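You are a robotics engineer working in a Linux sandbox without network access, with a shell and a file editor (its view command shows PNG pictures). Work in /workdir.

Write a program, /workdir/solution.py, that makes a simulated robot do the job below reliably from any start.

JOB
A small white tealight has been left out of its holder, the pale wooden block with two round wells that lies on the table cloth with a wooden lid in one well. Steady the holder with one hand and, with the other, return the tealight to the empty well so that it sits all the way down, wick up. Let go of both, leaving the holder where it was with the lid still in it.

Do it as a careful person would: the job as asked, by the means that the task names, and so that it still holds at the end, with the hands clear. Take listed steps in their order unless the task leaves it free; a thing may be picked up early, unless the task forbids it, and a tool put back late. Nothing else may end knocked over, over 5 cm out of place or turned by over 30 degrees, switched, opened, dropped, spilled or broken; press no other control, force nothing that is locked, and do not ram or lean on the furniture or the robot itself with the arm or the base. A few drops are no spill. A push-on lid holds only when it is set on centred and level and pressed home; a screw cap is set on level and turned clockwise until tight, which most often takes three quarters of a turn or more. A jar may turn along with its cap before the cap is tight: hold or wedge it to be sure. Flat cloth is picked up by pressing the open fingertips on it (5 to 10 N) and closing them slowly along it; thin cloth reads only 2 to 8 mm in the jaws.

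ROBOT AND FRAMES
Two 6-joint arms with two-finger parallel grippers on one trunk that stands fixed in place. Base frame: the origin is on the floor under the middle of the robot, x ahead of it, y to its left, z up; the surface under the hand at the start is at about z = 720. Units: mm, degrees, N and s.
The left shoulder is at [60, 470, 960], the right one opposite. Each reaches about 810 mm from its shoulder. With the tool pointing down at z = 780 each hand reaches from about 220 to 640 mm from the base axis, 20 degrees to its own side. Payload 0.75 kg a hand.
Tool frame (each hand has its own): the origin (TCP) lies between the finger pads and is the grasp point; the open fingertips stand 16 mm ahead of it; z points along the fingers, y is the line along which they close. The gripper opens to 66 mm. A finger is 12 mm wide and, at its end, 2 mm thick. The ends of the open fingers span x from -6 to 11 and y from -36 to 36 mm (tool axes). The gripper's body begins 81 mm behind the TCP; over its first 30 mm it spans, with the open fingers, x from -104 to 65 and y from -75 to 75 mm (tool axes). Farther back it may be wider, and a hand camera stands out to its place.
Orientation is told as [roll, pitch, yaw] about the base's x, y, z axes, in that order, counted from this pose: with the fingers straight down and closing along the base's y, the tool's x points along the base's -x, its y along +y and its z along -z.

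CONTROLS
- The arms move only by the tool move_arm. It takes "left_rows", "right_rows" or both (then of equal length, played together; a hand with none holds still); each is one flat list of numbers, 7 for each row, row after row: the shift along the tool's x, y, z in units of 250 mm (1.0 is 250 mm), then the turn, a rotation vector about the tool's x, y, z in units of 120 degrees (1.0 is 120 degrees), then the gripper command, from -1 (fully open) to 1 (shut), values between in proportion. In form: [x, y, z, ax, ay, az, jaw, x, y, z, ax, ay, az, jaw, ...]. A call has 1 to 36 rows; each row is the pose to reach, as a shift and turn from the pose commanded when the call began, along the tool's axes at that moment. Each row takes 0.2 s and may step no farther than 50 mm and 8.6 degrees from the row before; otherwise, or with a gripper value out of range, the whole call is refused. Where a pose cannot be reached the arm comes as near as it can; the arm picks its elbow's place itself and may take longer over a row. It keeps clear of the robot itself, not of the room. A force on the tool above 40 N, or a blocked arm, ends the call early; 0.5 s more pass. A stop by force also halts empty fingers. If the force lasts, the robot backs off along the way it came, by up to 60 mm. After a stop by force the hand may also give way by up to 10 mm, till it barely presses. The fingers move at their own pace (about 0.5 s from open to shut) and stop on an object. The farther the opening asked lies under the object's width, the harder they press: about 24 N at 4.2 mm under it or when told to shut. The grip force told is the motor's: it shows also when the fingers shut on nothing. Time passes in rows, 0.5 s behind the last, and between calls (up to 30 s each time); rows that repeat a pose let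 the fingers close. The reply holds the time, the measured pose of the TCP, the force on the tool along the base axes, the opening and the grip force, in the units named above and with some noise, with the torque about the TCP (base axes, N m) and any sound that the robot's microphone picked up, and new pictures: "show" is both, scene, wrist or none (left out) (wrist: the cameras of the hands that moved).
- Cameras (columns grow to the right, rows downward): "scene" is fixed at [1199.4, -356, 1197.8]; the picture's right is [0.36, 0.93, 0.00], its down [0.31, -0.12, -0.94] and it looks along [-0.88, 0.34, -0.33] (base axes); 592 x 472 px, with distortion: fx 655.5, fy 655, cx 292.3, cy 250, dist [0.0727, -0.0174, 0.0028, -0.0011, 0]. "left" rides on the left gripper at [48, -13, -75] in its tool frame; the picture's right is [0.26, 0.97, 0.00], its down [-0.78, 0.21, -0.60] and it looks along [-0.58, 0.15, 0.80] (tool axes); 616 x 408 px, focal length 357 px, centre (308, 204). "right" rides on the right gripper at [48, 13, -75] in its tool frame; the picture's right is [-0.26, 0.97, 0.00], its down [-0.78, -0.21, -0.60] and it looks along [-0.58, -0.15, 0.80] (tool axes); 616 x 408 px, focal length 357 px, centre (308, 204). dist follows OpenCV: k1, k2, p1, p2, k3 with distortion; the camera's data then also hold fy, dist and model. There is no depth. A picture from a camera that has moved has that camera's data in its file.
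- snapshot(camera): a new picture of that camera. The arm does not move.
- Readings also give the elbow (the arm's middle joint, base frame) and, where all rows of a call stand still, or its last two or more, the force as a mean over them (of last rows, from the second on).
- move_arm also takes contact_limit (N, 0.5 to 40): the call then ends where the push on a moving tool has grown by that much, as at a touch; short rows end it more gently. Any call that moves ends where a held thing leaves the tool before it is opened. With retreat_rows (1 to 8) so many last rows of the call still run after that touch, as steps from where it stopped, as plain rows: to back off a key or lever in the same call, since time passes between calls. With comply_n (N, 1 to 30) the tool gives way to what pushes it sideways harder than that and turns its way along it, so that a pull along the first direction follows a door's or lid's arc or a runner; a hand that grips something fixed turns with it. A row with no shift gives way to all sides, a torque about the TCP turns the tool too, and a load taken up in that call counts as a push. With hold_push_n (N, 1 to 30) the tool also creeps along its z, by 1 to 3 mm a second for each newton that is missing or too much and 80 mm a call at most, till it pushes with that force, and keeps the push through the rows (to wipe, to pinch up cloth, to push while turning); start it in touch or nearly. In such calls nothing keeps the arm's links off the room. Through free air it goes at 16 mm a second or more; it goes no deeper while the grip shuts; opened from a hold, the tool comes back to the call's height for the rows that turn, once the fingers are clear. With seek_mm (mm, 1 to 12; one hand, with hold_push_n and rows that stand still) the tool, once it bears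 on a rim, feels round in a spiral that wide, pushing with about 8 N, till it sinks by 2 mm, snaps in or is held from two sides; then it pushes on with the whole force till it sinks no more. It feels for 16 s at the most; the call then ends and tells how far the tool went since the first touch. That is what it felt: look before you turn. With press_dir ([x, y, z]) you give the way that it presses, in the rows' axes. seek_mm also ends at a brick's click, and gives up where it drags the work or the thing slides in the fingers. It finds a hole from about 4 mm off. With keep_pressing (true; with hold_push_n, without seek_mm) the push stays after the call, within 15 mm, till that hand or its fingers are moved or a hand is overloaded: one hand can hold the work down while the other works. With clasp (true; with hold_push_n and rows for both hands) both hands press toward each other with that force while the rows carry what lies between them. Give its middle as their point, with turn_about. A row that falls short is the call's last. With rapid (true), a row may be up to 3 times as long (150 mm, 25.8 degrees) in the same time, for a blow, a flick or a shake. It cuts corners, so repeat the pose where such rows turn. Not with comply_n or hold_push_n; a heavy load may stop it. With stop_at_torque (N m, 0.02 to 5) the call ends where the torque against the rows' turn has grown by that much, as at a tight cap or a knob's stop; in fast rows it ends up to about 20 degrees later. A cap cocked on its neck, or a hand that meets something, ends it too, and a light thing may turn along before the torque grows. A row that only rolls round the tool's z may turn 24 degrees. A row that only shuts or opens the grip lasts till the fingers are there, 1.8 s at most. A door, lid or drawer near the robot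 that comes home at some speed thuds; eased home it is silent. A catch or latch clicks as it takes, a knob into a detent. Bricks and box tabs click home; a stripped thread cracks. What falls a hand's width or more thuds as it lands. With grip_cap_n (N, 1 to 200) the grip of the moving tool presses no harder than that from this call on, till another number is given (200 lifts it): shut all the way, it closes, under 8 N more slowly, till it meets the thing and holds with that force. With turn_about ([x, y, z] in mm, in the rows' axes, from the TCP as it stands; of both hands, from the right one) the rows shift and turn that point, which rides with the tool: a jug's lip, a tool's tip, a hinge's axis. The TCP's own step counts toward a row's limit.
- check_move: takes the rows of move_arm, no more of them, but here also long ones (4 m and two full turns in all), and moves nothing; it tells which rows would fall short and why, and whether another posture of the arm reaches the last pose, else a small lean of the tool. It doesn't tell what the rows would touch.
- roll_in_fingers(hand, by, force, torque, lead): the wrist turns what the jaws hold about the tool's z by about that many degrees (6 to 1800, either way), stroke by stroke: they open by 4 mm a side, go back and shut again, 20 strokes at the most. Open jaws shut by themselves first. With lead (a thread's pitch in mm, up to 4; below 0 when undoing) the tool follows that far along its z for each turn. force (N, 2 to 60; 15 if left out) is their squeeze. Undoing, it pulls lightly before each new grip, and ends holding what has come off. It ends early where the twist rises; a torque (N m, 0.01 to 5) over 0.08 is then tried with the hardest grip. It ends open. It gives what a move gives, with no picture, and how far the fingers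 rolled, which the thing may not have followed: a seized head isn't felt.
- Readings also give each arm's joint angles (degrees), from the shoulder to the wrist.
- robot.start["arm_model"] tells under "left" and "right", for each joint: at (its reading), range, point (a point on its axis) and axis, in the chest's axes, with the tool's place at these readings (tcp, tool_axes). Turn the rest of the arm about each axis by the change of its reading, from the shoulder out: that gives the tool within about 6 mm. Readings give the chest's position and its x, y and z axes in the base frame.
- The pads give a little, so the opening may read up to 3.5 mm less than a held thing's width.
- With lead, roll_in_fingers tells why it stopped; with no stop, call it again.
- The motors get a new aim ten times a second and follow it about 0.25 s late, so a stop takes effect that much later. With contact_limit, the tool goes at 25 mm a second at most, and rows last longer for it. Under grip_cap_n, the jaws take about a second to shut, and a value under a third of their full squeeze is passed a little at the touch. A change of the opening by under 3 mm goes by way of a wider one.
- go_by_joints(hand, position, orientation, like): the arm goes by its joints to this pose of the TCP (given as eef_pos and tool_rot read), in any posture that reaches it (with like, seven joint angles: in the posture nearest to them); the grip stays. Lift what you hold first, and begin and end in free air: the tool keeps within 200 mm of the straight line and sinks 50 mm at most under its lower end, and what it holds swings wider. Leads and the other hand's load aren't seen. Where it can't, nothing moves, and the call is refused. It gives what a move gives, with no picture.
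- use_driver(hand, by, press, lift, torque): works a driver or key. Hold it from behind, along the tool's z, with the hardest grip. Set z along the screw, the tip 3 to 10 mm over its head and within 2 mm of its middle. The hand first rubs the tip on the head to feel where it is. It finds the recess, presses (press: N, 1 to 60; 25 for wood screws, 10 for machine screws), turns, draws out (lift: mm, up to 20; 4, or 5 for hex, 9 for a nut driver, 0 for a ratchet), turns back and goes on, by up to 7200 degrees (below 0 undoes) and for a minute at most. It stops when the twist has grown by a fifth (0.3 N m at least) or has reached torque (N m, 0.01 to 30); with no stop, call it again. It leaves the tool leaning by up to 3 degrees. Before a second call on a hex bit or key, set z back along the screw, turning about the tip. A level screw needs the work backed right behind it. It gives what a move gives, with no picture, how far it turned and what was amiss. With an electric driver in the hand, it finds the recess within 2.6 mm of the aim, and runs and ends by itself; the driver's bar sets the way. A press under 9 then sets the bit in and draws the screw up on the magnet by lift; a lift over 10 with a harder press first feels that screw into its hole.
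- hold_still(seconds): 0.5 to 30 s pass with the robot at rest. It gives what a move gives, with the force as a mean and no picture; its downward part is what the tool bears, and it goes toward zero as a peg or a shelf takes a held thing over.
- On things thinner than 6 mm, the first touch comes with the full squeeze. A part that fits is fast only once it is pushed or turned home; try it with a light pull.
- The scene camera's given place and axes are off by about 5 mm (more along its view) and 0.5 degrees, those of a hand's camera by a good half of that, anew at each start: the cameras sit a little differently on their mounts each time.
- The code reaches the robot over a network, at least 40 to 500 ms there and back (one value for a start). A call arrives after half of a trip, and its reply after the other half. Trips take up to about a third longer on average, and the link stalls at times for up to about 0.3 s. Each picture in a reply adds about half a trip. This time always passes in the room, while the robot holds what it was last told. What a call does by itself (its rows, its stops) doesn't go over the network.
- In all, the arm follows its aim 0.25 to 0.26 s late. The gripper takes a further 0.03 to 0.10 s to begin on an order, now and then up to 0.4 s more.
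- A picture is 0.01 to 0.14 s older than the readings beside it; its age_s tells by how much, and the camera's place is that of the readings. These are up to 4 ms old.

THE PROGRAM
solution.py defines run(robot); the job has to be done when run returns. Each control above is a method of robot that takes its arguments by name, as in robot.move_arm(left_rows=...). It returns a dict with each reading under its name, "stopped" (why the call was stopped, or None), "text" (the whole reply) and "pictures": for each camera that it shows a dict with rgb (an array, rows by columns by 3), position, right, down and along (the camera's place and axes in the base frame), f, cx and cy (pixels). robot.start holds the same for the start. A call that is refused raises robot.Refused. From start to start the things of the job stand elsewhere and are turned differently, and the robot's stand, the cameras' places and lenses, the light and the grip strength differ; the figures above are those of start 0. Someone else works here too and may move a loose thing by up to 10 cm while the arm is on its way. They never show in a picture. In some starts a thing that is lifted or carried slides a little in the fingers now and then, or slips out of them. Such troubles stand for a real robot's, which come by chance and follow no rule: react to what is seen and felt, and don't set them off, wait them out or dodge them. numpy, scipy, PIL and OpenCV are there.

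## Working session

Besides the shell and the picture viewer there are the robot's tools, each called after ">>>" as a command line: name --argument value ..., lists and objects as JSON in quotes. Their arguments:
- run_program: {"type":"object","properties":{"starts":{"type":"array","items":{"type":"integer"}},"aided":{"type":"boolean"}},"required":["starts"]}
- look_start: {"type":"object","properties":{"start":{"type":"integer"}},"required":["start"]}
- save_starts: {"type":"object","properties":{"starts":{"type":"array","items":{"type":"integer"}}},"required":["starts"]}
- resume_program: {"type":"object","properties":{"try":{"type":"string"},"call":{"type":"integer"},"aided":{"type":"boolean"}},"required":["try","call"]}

Start 0 reads:
time_s: 0.0
left_eef_pos: [322.9, 146.8, 1034.7]
left_tool_rot: [0.6, 0.4, 0.0]
left_contact_force: [0.1, -0.9, 0.8]
left_ft_torque: [0.03, 0.05, 0.0]
left_gripper_width: 66.0
left_grip_force: 0.1
left_joint angles: [50.9, 11.7, 0.0, 79.6, 0.0, 89.4, 50.8]
left_elbow: [135.0, 377.1, 1242.0]
right_eef_pos: [373.3, -187.5, 1025.1]
right_tool_rot: [-0.4, 0.6, 0.1]
right_contact_force: [-0.2, 0.0, -0.3]
right_ft_torque: [0.02, 0.0, -0.01]
right_gripper_width: 66.0
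right_grip_force: 0.0
right_joint angles: [42.0, 12.9, 0.0, 79.8, 0.1, 88.1, 41.8]
right_elbow: [153.0, -386.1, 1239.0]
chest position: [0.1, 0.0, 959.9]
chest axes: [[1.0, -0.0002, 0.0], [0.0002, 1.0, 0.0], [0.0, 0.0, 1.0]]
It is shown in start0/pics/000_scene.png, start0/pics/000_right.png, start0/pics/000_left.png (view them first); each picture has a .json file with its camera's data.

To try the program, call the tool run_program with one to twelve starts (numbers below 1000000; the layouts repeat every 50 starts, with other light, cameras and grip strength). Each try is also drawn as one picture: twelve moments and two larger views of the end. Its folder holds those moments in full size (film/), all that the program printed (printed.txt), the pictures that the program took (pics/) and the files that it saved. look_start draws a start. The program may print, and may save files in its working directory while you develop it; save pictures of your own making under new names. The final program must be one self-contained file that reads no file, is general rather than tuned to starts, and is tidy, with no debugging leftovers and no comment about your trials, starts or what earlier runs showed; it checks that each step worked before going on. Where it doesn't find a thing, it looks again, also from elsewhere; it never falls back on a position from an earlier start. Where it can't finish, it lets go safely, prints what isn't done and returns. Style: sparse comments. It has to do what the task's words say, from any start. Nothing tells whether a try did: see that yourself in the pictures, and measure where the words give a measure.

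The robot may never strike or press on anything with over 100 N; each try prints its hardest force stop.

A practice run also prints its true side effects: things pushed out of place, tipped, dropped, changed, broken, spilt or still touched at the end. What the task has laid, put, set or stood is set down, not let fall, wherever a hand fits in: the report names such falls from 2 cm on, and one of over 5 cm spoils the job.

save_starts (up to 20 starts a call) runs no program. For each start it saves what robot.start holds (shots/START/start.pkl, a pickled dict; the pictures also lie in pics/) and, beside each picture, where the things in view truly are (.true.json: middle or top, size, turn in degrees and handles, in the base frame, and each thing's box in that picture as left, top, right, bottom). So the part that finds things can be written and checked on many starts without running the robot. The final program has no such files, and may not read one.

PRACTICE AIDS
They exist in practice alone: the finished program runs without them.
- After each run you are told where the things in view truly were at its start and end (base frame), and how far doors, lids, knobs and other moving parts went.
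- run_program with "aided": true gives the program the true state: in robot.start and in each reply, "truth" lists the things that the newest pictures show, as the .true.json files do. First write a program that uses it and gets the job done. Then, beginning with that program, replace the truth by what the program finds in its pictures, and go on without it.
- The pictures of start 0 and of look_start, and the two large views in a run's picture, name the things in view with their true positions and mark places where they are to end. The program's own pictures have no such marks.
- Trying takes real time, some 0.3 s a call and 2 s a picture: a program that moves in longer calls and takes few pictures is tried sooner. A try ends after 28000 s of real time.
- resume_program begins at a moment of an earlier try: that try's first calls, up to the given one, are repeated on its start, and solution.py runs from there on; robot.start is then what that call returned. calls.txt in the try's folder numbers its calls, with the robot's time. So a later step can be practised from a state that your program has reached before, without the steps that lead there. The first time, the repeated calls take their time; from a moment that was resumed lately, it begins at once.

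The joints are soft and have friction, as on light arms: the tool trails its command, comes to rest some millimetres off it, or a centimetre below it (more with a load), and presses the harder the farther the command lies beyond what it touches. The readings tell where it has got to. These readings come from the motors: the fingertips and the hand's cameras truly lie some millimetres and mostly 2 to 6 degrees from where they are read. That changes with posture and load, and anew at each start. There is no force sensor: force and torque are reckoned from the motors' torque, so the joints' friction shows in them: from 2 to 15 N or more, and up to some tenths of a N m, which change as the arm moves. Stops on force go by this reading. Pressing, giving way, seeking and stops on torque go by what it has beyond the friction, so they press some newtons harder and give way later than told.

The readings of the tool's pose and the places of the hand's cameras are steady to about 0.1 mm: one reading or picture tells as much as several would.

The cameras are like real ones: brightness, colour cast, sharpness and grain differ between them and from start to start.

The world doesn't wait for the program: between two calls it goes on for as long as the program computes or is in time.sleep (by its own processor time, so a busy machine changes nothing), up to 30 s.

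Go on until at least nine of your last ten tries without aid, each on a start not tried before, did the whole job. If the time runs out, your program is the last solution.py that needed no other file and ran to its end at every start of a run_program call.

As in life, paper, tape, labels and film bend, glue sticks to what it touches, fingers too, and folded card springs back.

```bash
cd /workdir; ls -laR . | head -50; cat start0/pics/*.json; nproc; python3 -c "import cv2, scipy, numpy; print(cv2.__version__, scipy.__version__, numpy.__version__)"
```

```text
.:
total 16
drwxr-xr-x  4 agent agent 4096 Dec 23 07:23 .
drwxr-xr-x 22 root  root  4096 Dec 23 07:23 ..
drwxr-xr-x  2 agent agent 4096 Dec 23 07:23 pics
drwxr-xr-x  3 agent agent 4096 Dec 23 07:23 start0

./pics:
total 8
drwxr-xr-x 2 agent agent 4096 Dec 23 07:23 .
drwxr-xr-x 4 agent agent 4096 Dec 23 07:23 ..

./start0:
total 12
drwxr-xr-x 3 agent agent 4096 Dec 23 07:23 .
drwxr-xr-x 4 agent agent 4096 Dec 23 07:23 ..
drwxr-xr-x 2 agent agent 4096 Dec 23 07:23 pics

./start0/pics:
total 1040
drwxr-xr-x 2 agent agent   4096 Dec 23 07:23 .
drwxr-xr-x 3 agent agent   4096 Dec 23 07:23 ..
-rw-r--r-- 1 agent agent    195 Jan  1  1970 000_left.json
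-rw-r--r-- 1 agent agent 328558 Jan  1  1970 000_left.png
-rw-r--r-- 1 agent agent    198 Jan  1  1970 000_right.json
-rw-r--r-- 1 agent agent 326113 Jan  1  1970 000_right.png
-rw-r--r-- 1 agent agent    275 Jan  1  1970 000_scene.json
-rw-r--r-- 1 agent agent 382000 Jan  1  1970 000_scene.png
{"position": [275.1, 132.4, 1110.3], "right": [-0.2541, 0.9671, 0.0124], "down": [0.7805, 0.1974, 0.5931], "along": [0.5712, 0.1605, -0.805], "f": 356.6, "cx": 308.0, "cy": 204.0, "age_s": 0.075}{"position": [326.3, -174.7, 1100.5], "right": [0.2559, 0.9666, -0.0096], "down": [0.7822, -0.2012, 0.5896], "along": [0.568, -0.1583, -0.8076], "f": 356.6, "cx": 308.0, "cy": 204.0, "age_s": 0.091}{"position": [1199.4, -356.0, 1197.8], "right": [0.3579, 0.9338, 0.0], "down": [0.3066, -0.1175, -0.9446], "along": [-0.882, 0.3381, -0.3283], "f": 655.5, "cx": 292.3, "cy": 250.0, "fy": 655.0, "dist": [0.0727, -0.0174, 0.0028, -0.0011, 0], "model": "radial", "age_s": 0.091}2
4.12.0 1.16.1 2.3.5
```

View /workdir/start0/pics/000_scene.png

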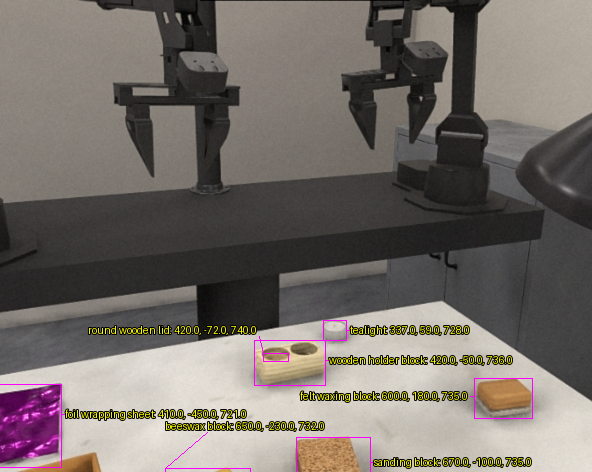

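View /workdir/start0/pics/000_right.png

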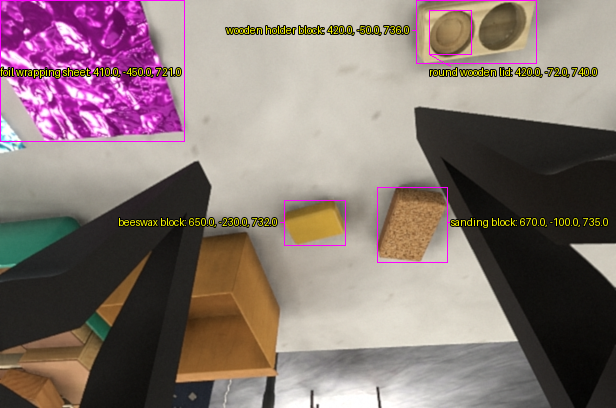

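View /workdir/start0/pics/000_left.png

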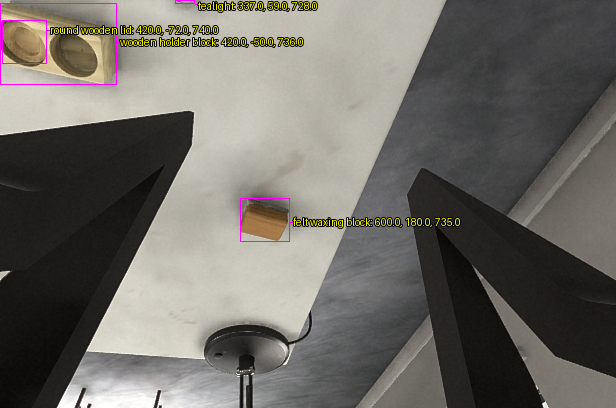

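>>> save_starts --starts '[0,1,2,3,4,5,6,7,8,9,10,11,12,13,14,15,16,17,18,19]'

```text
shots/0: start.pkl, pics/000_scene.true.json, pics/000_right.true.json, pics/000_left.true.json
shots/1: start.pkl, pics/000_scene.true.json, pics/000_right.true.json, pics/000_left.true.json
shots/2: start.pkl, pics/000_scene.true.json, pics/000_right.true.json, pics/000_left.true.json
shots/3: start.pkl, pics/000_scene.true.json, pics/000_right.true.json, pics/000_left.true.json
shots/4: start.pkl, pics/000_scene.true.json, pics/000_right.true.json, pics/000_left.true.json
shots/5: start.pkl, pics/000_scene.true.json, pics/000_right.true.json, pics/000_left.true.json
shots/6: start.pkl, pics/000_scene.true.json, pics/000_right.true.json, pics/000_left.true.json
shots/7: start.pkl, pics/000_scene.true.json, pics/000_right.true.json, pics/000_left.true.json
shots/8: start.pkl, pics/000_scene.true.json, pics/000_right.true.json, pics/000_left.true.json
shots/9: start.pkl, pics/000_scene.true.json, pics/000_right.true.json, pics/000_left.true.json
shots/10: start.pkl, pics/000_scene.true.json, pics/000_right.true.json, pics/000_left.true.json
shots/11: start.pkl, pics/000_scene.true.json, pics/000_right.true.json, pics/000_left.true.json
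shots/12: start.pkl, pics/000_scene.true.json, pics/000_right.true.json, pics/000_left.true.json
shots/13: start.pkl, pics/000_scene.true.json, pics/000_right.true.json, pics/000_left.true.json
shots/14: start.pkl, pics/000_scene.true.json, pics/000_right.true.json, pics/000_left.true.json
shots/15: start.pkl, pics/000_scene.true.json, pics/000_right.true.json, pics/000_left.true.json
shots/16: start.pkl, pics/000_scene.true.json, pics/000_right.true.json, pics/000_left.true.json
shots/17: start.pkl, pics/000_scene.true.json, pics/000_right.true.json, pics/000_left.true.json
shots/18: start.pkl, pics/000_scene.true.json, pics/000_right.true.json, pics/000_left.true.json
shots/19: start.pkl, pics/000_scene.true.json, pics/000_right.true.json, pics/000_left.true.json
```

```bash
cd /workdir; ls shots shots/0 shots/0/pics; cat shots/0/pics/*.true.json; python3 -c "
import pickle
d=pickle.load(open('shots/0/start.pkl','rb'))
for k,v in d.items():
    if k=='pictures':
        for c,p in v.items():
            print(c,{a:(b.shape if hasattr(b,'shape') and a=='rgb' else b) for a,b in p.items()})
    else: print(k,repr(v))
"
```

```text
shots:
0
1
10
11
12
13
14
15
16
17
18
19
2
3
4
5
6
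7
8
9

shots/0:
pics
start.pkl

shots/0/pics:
000_left.json
000_left.png
000_left.true.json
000_right.json
000_right.png
000_right.true.json
000_scene.json
000_scene.png
000_scene.true.json
{"time_s": 0.0, "things": [{"name": "wooden holder block", "centre": [420.0, -50.0, 736.0], "size": [92.0, 45.0, 33.0], "yaw": -90.0, "tilt": 0, "foot_top_z": [720.0, 753.0], "box": [0, 3, 116, 84]}, {"name": "tealight", "centre": [337.0, 59.0, 728.0], "size": [38.0, 38.0, 17.0], "yaw": -14.0, "tilt": 0, "foot_top_z": [720.0, 737.0], "box": [175, 0, 194, 3]}, {"name": "block", "top": [420.0, -29.0, 735.0], "size": [39.0, 39.0], "yaw": -90.0}, {"name": "round wooden lid", "centre": [420.0, -72.0, 740.0], "size": [38.0, 38.0, 11.0], "yaw": -90.0, "tilt": 0, "foot_top_z": [735.0, 746.0], "box": [2, 20, 46, 63]}, {"name": "beeswax block", "centre": [650.0, -230.0, 732.0], "size": [75.0, 50.0, 24.0], "yaw": -78.0, "tilt": 0, "foot_top_z": [720.0, 744.0]}, {"name": "foil wrapping sheet", "centre": [410.0, -450.0, 721.0], "corners": [[495.0, -367.0, 721.0], [338.0, -355.0, 721.0], [324.0, -534.0, 720.0], [484.0, -545.0, 720.0]], "top_z": 726.0, "own_corners": [[338.0, -355.0, 721.0], [324.0, -534.0, 720.0], [484.0, -545.0, 720.0], [495.0, -367.0, 721.0]], "lies_open": 1.0}, {"name": "felt waxing block", "centre": [600.0, 180.0, 735.0], "size": [60.0, 42.0, 30.0], "yaw": -98.0, "tilt": 0, "foot_top_z": [720.0, 750.0], "box": [240, 198, 289, 241]}, {"name": "sanding block", "centre": [670.0, -100.0, 735.0], "size": [110.0, 62.0, 30.0], "yaw": -15.0, "tilt": 0, "foot_top_z": [720.0, 750.0]}]}{"time_s": 0.0, "things": [{"name": "wooden holder block", "centre": [420.0, -50.0, 736.0], "size": [92.0, 45.0, 33.0], "yaw": -90.0, "tilt": 0, "foot_top_z": [720.0, 753.0], "box": [416, 0, 536, 63]}, {"name":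 "tealight", "centre": [337.0, 59.0, 728.0], "size": [38.0, 38.0, 17.0], "yaw": -14.0, "tilt": 0, "foot_top_z": [720.0, 737.0]}, {"name": "block", "top": [420.0, -29.0, 735.0], "size": [39.0, 39.0], "yaw": -90.0}, {"name": "round wooden lid", "centre": [420.0, -72.0, 740.0], "size": [38.0, 38.0, 11.0], "yaw": -90.0, "tilt": 0, "foot_top_z": [735.0, 746.0], "box": [429, 10, 471, 54]}, {"name": "beeswax block", "centre": [650.0, -230.0, 732.0], "size": [75.0, 50.0, 24.0], "yaw": -78.0, "tilt": 0, "foot_top_z": [720.0, 744.0], "box": [284, 200, 345, 245]}, {"name": "foil wrapping sheet", "centre": [410.0, -450.0, 721.0], "corners": [[495.0, -367.0, 721.0], [338.0, -355.0, 721.0], [324.0, -534.0, 720.0], [484.0, -545.0, 720.0]], "top_z": 726.0, "own_corners": [[338.0, -355.0, 721.0], [324.0, -534.0, 720.0], [484.0, -545.0, 720.0], [495.0, -367.0, 721.0]], "lies_open": 1.0, "box": [0, 0, 184, 141]}, {"name": "felt waxing block", "centre": [600.0, 180.0, 735.0], "size": [60.0, 42.0, 30.0], "yaw": -98.0, "tilt": 0, "foot_top_z": [720.0, 750.0]}, {"name": "sanding block", "centre": [670.0, -100.0, 735.0], "size": [110.0, 62.0, 30.0], "yaw": -15.0, "tilt": 0, "foot_top_z": [720.0, 750.0], "box": [377, 187, 447, 262]}]}{"time_s": 0.0, "things": [{"name": "wooden holder block", "centre": [420.0, -50.0, 736.0], "size": [92.0, 45.0, 33.0], "yaw": -90.0, "tilt": 0, "foot_top_z": [720.0, 753.0], "box": [254, 340, 325, 385]}, {"name": "tealight", "centre": [337.0, 59.0, 728.0], "size": [38.0, 38.0, 17.0], "yaw": -14.0, "tilt": 0, "foot_top_z": [720.0, 737.0], "box": [323, 320, 346, 340]}, {"name": "block", "top": [420.0, -29.0, 735.0], "size": [39.0, 39.0], "yaw": -90.0}, {"name": "round wooden lid", "centre": [420.0, -72.0, 740.0], "size": [38.0, 38.0, 11.0], "yaw": -90.0, "tilt": 0, "foot_top_z":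 [735.0, 746.0], "box": [263, 353, 288, 361]}, {"name": "beeswax block", "centre": [650.0, -230.0, 732.0], "size": [75.0, 50.0, 24.0], "yaw": -78.0, "tilt": 0, "foot_top_z": [720.0, 744.0], "box": [165, 468, 250, 502]}, {"name": "foil wrapping sheet", "centre": [410.0, -450.0, 721.0], "corners": [[495.0, -367.0, 721.0], [338.0, -355.0, 721.0], [324.0, -534.0, 720.0], [484.0, -545.0, 720.0]], "top_z": 726.0, "own_corners": [[338.0, -355.0, 721.0], [324.0, -534.0, 720.0], [484.0, -545.0, 720.0], [495.0, -367.0, 721.0]], "lies_open": 1.0, "box": [-24, 384, 61, 467]}, {"name": "felt waxing block", "centre": [600.0, 180.0, 735.0], "size": [60.0, 42.0, 30.0], "yaw": -98.0, "tilt": 0, "foot_top_z": [720.0, 750.0], "box": [474, 378, 532, 418]}, {"name": "sanding block", "centre": [670.0, -100.0, 735.0], "size": [110.0, 62.0, 30.0], "yaw": -15.0, "tilt": 0, "foot_top_z": [720.0, 750.0], "box": [296, 437, 370, 501]}]}stopped None
text 'time_s: 0.0\nleft_eef_pos: [322.9, 146.8, 1034.7]\nleft_tool_rot: [0.6, 0.4, 0.0]\nleft_contact_force: [0.1, -0.9, 0.8]\nleft_ft_torque: [0.03, 0.05, 0.0]\nleft_gripper_width: 66.0\nleft_grip_force: 0.1\nleft_joint angles: [50.9, 11.7, 0.0, 79.6, 0.0, 89.4, 50.8]\nleft_elbow: [135.0, 377.1, 1242.0]\nright_eef_pos: [373.3, -187.5, 1025.1]\nright_tool_rot: [-0.4, 0.6, 0.1]\nright_contact_force: [-0.2, 0.0, -0.3]\nright_ft_torque: [0.02, 0.0, -0.01]\nright_gripper_width: 66.0\nright_grip_force: 0.0\nright_joint angles: [42.0, 12.9, 0.0, 79.8, 0.1, 88.1, 41.8]\nright_elbow: [153.0, -386.1, 1239.0]\nchest position: [0.1, 0.0, 959.9]\nchest axes: [[1.0, -0.0002, 0.0], [0.0002, 1.0, 0.0], [0.0, 0.0, 1.0]]'
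time_s 0.0
left_eef_pos [322.9, 146.8, 1034.7]
left_tool_rot [0.6, 0.4, 0.0]
left_contact_force [0.1, -0.9, 0.8]
left_ft_torque [0.03, 0.05, 0.0]
left_gripper_width 66.0
left_grip_force 0.1
left_joint angles [50.9, 11.7, 0.0, 79.6, 0.0, 89.4, 50.8]
left_elbow [135.0, 377.1, 1242.0]
right_eef_pos [373.3, -187.5, 1025.1]
right_tool_rot [-0.4, 0.6, 0.1]
right_contact_force [-0.2, 0.0, -0.3]
right_ft_torque [0.02, 0.0, -0.01]
right_gripper_width 66.0
right_grip_force 0.0
right_joint angles [42.0, 12.9, 0.0, 79.8, 0.1, 88.1, 41.8]
right_elbow [153.0, -386.1, 1239.0]
chest position [0.1, 0.0, 959.9]
chest axes [[1.0, -0.0002, 0.0], [0.0002, 1.0, 0.0], [0.0, 0.0, 1.0]]
scene {'position': array([1199.4, -356. , 1197.8]), 'right': array([0.3579, 0.9338, 0.    ]), 'down': array([ 0.3066, -0.1175, -0.9446]), 'along': array([-0.882 ,  0.3381, -0.3283]), 'f': 655.5, 'cx': 292.3, 'cy': 250.0, 'fy': 655.0, 'dist': array([ 0.0727, -0.0174,  0.0028, -0.0011,  0.    ]), 'model': 'radial', 'age_s': 0.091, 'rgb': (472, 592, 3)}
right {'position': array([ 326.3, -174.7, 1100.5]), 'right': array([ 0.2559,  0.9666, -0.0096]), 'down': array([ 0.7822, -0.2012,  0.5896]), 'along': array([ 0.568 , -0.1583, -0.8076]), 'f': 356.6, 'cx': 308.0, 'cy': 204.0, 'age_s': 0.091, 'rgb': (408, 616, 3)}
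left {'position': array([ 275.1,  132.4, 1110.3]), 'right': array([-0.2541,  0.9671,  0.0124]), 'down': array([0.7805, 0.1974, 0.5931]), 'along': array([ 0.5712,  0.1605, -0.805 ]), 'f': 356.6, 'cx': 308.0, 'cy': 204.0, 'age_s': 0.075, 'rgb': (408, 616, 3)}
arm_model {'left': {'at': [50.9, 11.71, 0.0, 79.61, -0.03, 89.4, 50.83], 'range': [[-175.0, 175.0], [-104.0, 70.0], [0.0, 0.0], [2.0, 178.0], [-175.0, 175.0], [-105.0, 126.0], [-175.0, 175.0]], 'point': [[60.0, 470.0, -48.0], [60.0, 470.0, 0.0], [60.0, 470.0, 0.0], [135.2, 377.5, 281.7], [261.3, 222.3, 277.0], [324.4, 144.7, 274.7], [323.6, 145.8, 170.0]], 'axis': [[0.0, 0.0, -1.0], [0.776, 0.6307, 0.0], [0.0, 0.0, 0.0], [0.776, 0.6307, 0.0], [-0.6306, 0.7758, 0.0231], [0.776, 0.6307, 0.0005], [0.0077, -0.0101, 0.9999]], 'slides': [False, False, False, False, False, False, False], 'tcp': [322.9, 146.8, 75.0], 'tool_axes': [[-1.0, 0.0004, 0.0069], [0.0004, 0.9999, 0.0101], [-0.0069, 0.0101, -0.9999]]}, 'right': {'at': [42.0, 12.91, 0.0, 79.77, 0.1, 88.09, 41.85], 'range': [[-175.0, 175.0], [-104.0, 70.0], [0.0, 0.0], [2.0, 178.0], [-175.0, 175.0], [-105.0, 126.0], [-175.0, 175.0]], 'point': [[60.0, -470.0, -48.1], [60.0, -470.0, 0.0], [60.0, -470.0, 0.0], [153.0, -386.3, 279.1], [301.4, -252.6, 269.7], [375.7, -185.8, 265.0], [374.5, -186.6, 160.3]], 'axis': [[0.0, 0.0, 1.0], [-0.6691, 0.7432, 0.0], [0.0, 0.0, 0.0], [-0.6691, 0.7432, 0.0], [0.7424, 0.6684, -0.0469], [-0.669, 0.7432, 0.0017], [-0.0112, -0.0078, -0.9999]], 'slides': [False, False, False, False, False, False, False], 'tcp': [373.5, -187.4, 65.3], 'tool_axes': [[-0.9999, -0.0017, 0.0104], [-0.0018, 1.0, -0.0078], [-0.0104, -0.0078, -0.9999]]}}
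```

```bash
cd /workdir; cat > lst.py <<'E'
import json,pickle,glob,sys,os
for s in sorted(int(x) for x in os.listdir('shots')):
    t=json.load(open(f'shots/{s}/pics/000_scene.true.json'))['things']
    d=pickle.load(open(f'shots/{s}/start.pkl','rb'))
    T={x['name']:x for x in t}
    h=T['wooden holder block'];tl=T['tealight'];l=T['round wooden lid'];b=T.get('block')
    print(s,'H',h['centre'],h['size'],h['yaw'],'T',tl['centre'],tl['size'],tl['tilt'],'L',l['centre'],l['size'],'W',b['top'],b['size'],h['foot_top_z'])
    print('    ',d['left_eef_pos'],d['right_eef_pos'],d['chest position'],d['pictures']['scene']['position'],[ (x['name'],x.get('centre')) for x in t if x['name'] not in('wooden holder block','tealight','round wooden lid','block')])
E
python3 lst.py
python3 -c "
from PIL import Image
for cam in ['scene','left','right']:
    ims=[Image.open(f'shots/{s}/pics/000_{cam}.png') for s in range(12)]
    w,h=ims[0].size
    M=Image.new('RGB',(w*3,h*4))
    for i,im in enumerate(ims): M.paste(im,((i%3)*w,(i//3)*h))
    M.save(f'/tmp/m_{cam}.png')
"
```

```text
0 H [420.0, -50.0, 736.0] [92.0, 45.0, 33.0] -90.0 T [337.0, 59.0, 728.0] [38.0, 38.0, 17.0] 0 L [420.0, -72.0, 740.0] [38.0, 38.0, 11.0] W [420.0, -29.0, 735.0] [39.0, 39.0] [720.0, 753.0]
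     [322.9, 146.8, 1034.7] [373.3, -187.5, 1025.1] [0.1, 0.0, 959.9] [1199.4 -356.  1197.8] [('beeswax block', [650.0, -230.0, 732.0]), ('foil wrapping sheet', [410.0, -450.0, 721.0]), ('felt waxing block', [600.0, 180.0, 735.0]), ('sanding block', [670.0, -100.0, 735.0])]
1 H [420.0, -100.0, 736.0] [92.0, 45.0, 33.0] -90.0 T [373.0, 40.0, 728.0] [38.0, 38.0, 17.0] 0 L [420.0, -122.0, 740.0] [38.0, 38.0, 11.0] W [420.0, -79.0, 735.0] [39.0, 39.0] [720.0, 753.0]
     [396.4, 133.7, 970.4] [397.7, -227.2, 1029.6] [0.1, 0.1, 960.0] [-241.4 -442.  1122.5] [('felt waxing block', [600.0, 130.0, 735.0]), ('beeswax block', [650.0, -280.0, 732.0]), ('sanding block', [670.0, -150.0, 735.0]), ('foil wrapping sheet', [410.0, -500.0, 721.0])]
2 H [420.0, -50.0, 736.0] [92.0, 45.0, 33.0] -90.0 T [508.0, 2.0, 728.0] [38.0, 38.0, 17.0] 0 L [420.0, -72.0, 740.0] [38.0, 38.0, 11.0] W [420.0, -29.0, 735.0] [39.0, 39.0] [720.0, 753.0]
     [327.4, 135.1, 1006.5] [379.2, -174.9, 997.2] [0.1, 0.1, 959.9] [ 201.7 -644.3 1138.2] [('beeswax block', [650.0, -230.0, 732.0]), ('felt waxing block', [600.0, 180.0, 735.0]), ('foil wrapping sheet', [410.0, -450.0, 721.0]), ('sanding block', [670.0, -100.0, 735.0])]
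3 H [470.0, -50.0, 736.0] [92.0, 45.0, 33.0] -90.0 T [398.0, 103.0, 728.0] [38.0, 38.0, 17.0] 0 L [470.0, -72.0, 740.0] [38.0, 38.0, 11.0] W [470.0, -29.0, 735.0] [39.0, 39.0] [720.0, 753.0]
     [381.1, 172.4, 991.7] [420.6, -218.8, 983.3] [-0.1, 0.1, 960.0] [ 965.3 -102.1 1108.8] [('foil wrapping sheet', [460.0, -450.0, 721.0]), ('felt waxing block', [650.0, 180.0, 735.0]), ('beeswax block', [700.0, -230.0, 732.0]), ('sanding block', [720.0, -100.0, 735.0])]
4 H [420.0, -50.0, 736.0] [92.0, 45.0, 33.0] -90.0 T [435.0, 163.0, 728.0] [38.0, 38.0, 17.0] 0 L [420.0, -72.0, 740.0] [38.0, 38.0, 11.0] W [420.0, -29.0, 735.0] [39.0, 39.0] [720.0, 753.0]
     [320.8, 150.0, 1016.9] [327.6, -134.9, 1047.0] [0.1, 0.0, 960.2] [ 991.9  138.  1005.5] [('felt waxing block', [600.0, 180.0, 735.0])]
5 H [420.0, 0.0, 736.0] [92.0, 45.0, 33.0] -90.0 T [389.0, 155.0, 728.0] [38.0, 38.0, 17.0] 0 L [420.0, -22.0, 740.0] [38.0, 38.0, 11.0] W [420.0, 21.0, 735.0] [39.0, 39.0] [720.0, 753.0]
     [483.3, 327.6, 979.9] [283.0, -63.7, 1018.4] [0.0, -0.1, 959.9] [ 900.5  427.  1186.7] [('felt waxing block', [600.0, 230.0, 735.0])]
6 H [420.0, -50.0, 736.0] [92.0, 45.0, 33.0] -90.0 T [499.0, 2.0, 728.0] [38.0, 38.0, 17.0] 0 L [420.0, -72.0, 740.0] [38.0, 38.0, 11.0] W [420.0, -29.0, 735.0] [39.0, 39.0] [720.0, 753.0]
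     [335.4, 113.8, 995.5] [408.3, -245.9, 1024.2] [0.0, 0.1, 960.0] [1331.5 -286.9 1146.5] [('foil wrapping sheet', [410.0, -450.0, 721.0]), ('felt waxing block', [600.0, 180.0, 735.0]), ('beeswax block', [650.0, -230.0, 732.0]), ('sanding block', [670.0, -100.0, 735.0])]
7 H [420.0, -100.0, 736.0] [92.0, 45.0, 33.0] -90.0 T [453.0, 96.0, 728.0] [38.0, 38.0, 17.0] 0 L [420.0, -122.0, 740.0] [38.0, 38.0, 11.0] W [420.0, -79.0, 735.0] [39.0, 39.0] [720.0, 753.0]
     [330.7, 128.1, 1048.6] [328.4, -133.2, 1039.7] [0.0, 0.0, 960.0] [ 797.1  455.3 1058.7] [('felt waxing block', [600.0, 130.0, 735.0])]
8 H [420.0, -100.0, 736.0] [92.0, 45.0, 33.0] -90.0 T [357.0, 25.0, 728.0] [38.0, 38.0, 17.0] 0 L [420.0, -122.0, 740.0] [38.0, 38.0, 11.0] W [420.0, -79.0, 735.0] [39.0, 39.0] [720.0, 753.0]
     [346.1, 73.2, 971.9] [353.2, -224.0, 987.4] [0.0, 0.1, 960.0] [ 933.3 -190.4 1018.2] [('felt waxing block', [600.0, 130.0, 735.0]), ('foil wrapping sheet', [410.0, -500.0, 721.0]), ('beeswax block', [650.0, -280.0, 732.0]), ('sanding block', [670.0, -150.0, 735.0])]
9 H [420.0, -50.0, 736.0] [92.0, 45.0, 33.0] -90.0 T [461.0, 29.0, 728.0] [38.0, 38.0, 17.0] 0 L [420.0, -72.0, 740.0] [38.0, 38.0, 11.0] W [420.0, -29.0, 735.0] [39.0, 39.0] [720.0, 753.0]
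     [324.9, 141.3, 1021.9] [391.6, -145.5, 973.9] [-0.0, -0.1, 959.9] [ 884.1 -324.1 1069. ] [('beeswax block', [650.0, -230.0, 732.0]), ('sanding block', [670.0, -100.0, 735.0]), ('foil wrapping sheet', [410.0, -450.0, 721.0]), ('felt waxing block', [600.0, 180.0, 735.0])]
10 H [420.0, -100.0, 736.0] [92.0, 45.0, 33.0] -90.0 T [459.0, 26.0, 728.0] [38.0, 38.0, 17.0] 0 L [420.0, -122.0, 740.0] [38.0, 38.0, 11.0] W [420.0, -79.0, 735.0] [39.0, 39.0] [720.0, 753.0]
     [333.3, 120.0, 1040.4] [315.0, -162.1, 1042.0] [-0.1, -0.1, 960.2] [ 794.9 -463.1 1080.9] [('felt waxing block', [600.0, 130.0, 735.0])]
11 H [420.0, -100.0, 736.0] [92.0, 45.0, 33.0] -90.0 T [325.0, 106.0, 728.0] [38.0, 38.0, 17.0] 0 L [420.0, -122.0, 740.0] [38.0, 38.0, 11.0] W [420.0, -79.0, 735.0] [39.0, 39.0] [720.0, 753.0]
     [342.9, 89.1, 1040.0] [366.6, -201.7, 1015.4] [-0.1, -0.1, 959.9] [ 530.4  595.  1044.5] [('felt waxing block', [600.0, 130.0, 735.0]), ('beeswax block', [650.0, -280.0, 732.0]), ('sanding block', [670.0, -150.0, 735.0]), ('foil wrapping sheet', [410.0, -500.0, 721.0])]
12 H [420.0, -50.0, 736.0] [92.0, 45.0, 33.0] -90.0 T [535.0, 46.0, 728.0] [38.0, 38.0, 17.0] 0 L [420.0, -72.0, 740.0] [38.0, 38.0, 11.0] W [420.0, -29.0, 735.0] [39.0, 39.0] [720.0, 753.0]
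     [389.5, 152.6, 949.8] [326.5, -136.2, 1020.9] [-0.0, -0.0, 960.0] [ 891.4 -360.2 1166.9] [('felt waxing block', [600.0, 180.0, 735.0]), ('sanding block', [670.0, -100.0, 735.0]), ('beeswax block', [650.0, -230.0, 732.0]), ('foil wrapping sheet', [410.0, -450.0, 721.0])]
13 H [470.0, -50.0, 736.0] [92.0, 45.0, 33.0] -90.0 T [567.0, 49.0, 728.0] [38.0, 38.0, 17.0] 0 L [470.0, -72.0, 740.0] [38.0, 38.0, 11.0] W [470.0, -29.0, 735.0] [39.0, 39.0] [720.0, 753.0]
     [325.7, 139.5, 993.5] [327.6, -134.5, 1016.3] [0.0, -0.0, 959.8] [ 933.2  372.2 1145.5] [('felt waxing block', [650.0, 180.0, 735.0])]
14 H [420.0, -100.0, 736.0] [92.0, 45.0, 33.0] -90.0 T [525.0, 100.0, 728.0] [38.0, 38.0, 17.0] 0 L [420.0, -122.0, 740.0] [38.0, 38.0, 11.0] W [420.0, -79.0, 735.0] [39.0, 39.0] [720.0, 753.0]
     [395.2, 136.2, 957.5] [379.7, -173.9, 988.5] [-0.0, 0.1, 960.1] [ 895.7 -435.4 1112.1] [('felt waxing block', [600.0, 130.0, 735.0]), ('sanding block', [670.0, -150.0, 735.0]), ('beeswax block', [650.0, -280.0, 732.0]), ('foil wrapping sheet', [410.0, -500.0, 721.0])]
15 H [470.0, -50.0, 736.0] [92.0, 45.0, 33.0] -90.0 T [494.0, 85.0, 728.0] [38.0, 38.0, 17.0] 0 L [470.0, -72.0, 740.0] [38.0, 38.0, 11.0] W [470.0, -29.0, 735.0] [39.0, 39.0] [720.0, 753.0]
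     [392.1, 144.6, 942.6] [337.6, -106.8, 1037.7] [-0.0, -0.0, 959.9] [ 965.6 -232.2 1080.1] [('felt waxing block', [650.0, 180.0, 735.0])]
16 H [420.0, -50.0, 736.0] [92.0, 45.0, 33.0] -90.0 T [346.0, -13.0, 728.0] [38.0, 38.0, 17.0] 0 L [420.0, -72.0, 740.0] [38.0, 38.0, 11.0] W [420.0, -29.0, 735.0] [39.0, 39.0] [720.0, 753.0]
     [343.7, 85.6, 1037.7] [320.1, -152.2, 1045.5] [-0.0, -0.0, 960.1] [ 535.4  536.2 1156.9] [('felt waxing block', [600.0, 180.0, 735.0])]
17 H [470.0, -100.0, 736.0] [92.0, 45.0, 33.0] -90.0 T [536.0, 82.0, 728.0] [38.0, 38.0, 17.0] 0 L [470.0, -122.0, 740.0] [38.0, 38.0, 11.0] W [470.0, -79.0, 735.0] [39.0, 39.0] [720.0, 753.0]
     [399.3, 123.9, 956.0] [328.9, -130.1, 1042.3] [0.1, -0.1, 960.0] [ 873.6 -430.6 1150.9] [('felt waxing block', [650.0, 130.0, 735.0])]
18 H [420.0, -50.0, 736.0] [92.0, 45.0, 33.0] -90.0 T [495.0, 132.0, 728.0] [38.0, 38.0, 17.0] 0 L [420.0, -72.0, 740.0] [38.0, 38.0, 11.0] W [420.0, -29.0, 735.0] [39.0, 39.0] [720.0, 753.0]
     [361.8, 209.9, 947.3] [340.8, -96.3, 1011.7] [0.1, -0.0, 960.0] [ 919.8 -208.9 1167.8] [('felt waxing block', [600.0, 180.0, 735.0]), ('sanding block', [670.0, -100.0, 735.0]), ('beeswax block', [650.0, -230.0, 732.0])]
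19 H [370.0, 0.0, 736.0] [92.0, 45.0, 33.0] -90.0 T [339.0, 164.0, 728.0] [38.0, 38.0, 17.0] 0 L [370.0, -22.0, 740.0] [38.0, 38.0, 11.0] W [370.0, 21.0, 735.0] [39.0, 39.0] [720.0, 753.0]
     [430.3, 300.3, 1036.1] [283.4, -59.4, 920.3] [-0.1, 0.2, 959.9] [ 940.8  353.5 1012.6] [('felt waxing block', [550.0, 230.0, 735.0]), ('sanding block', [620.0, -50.0, 735.0]), ('beeswax block', [600.0, -180.0, 732.0]), ('foil wrapping sheet', [360.0, -400.0, 721.0])]
```

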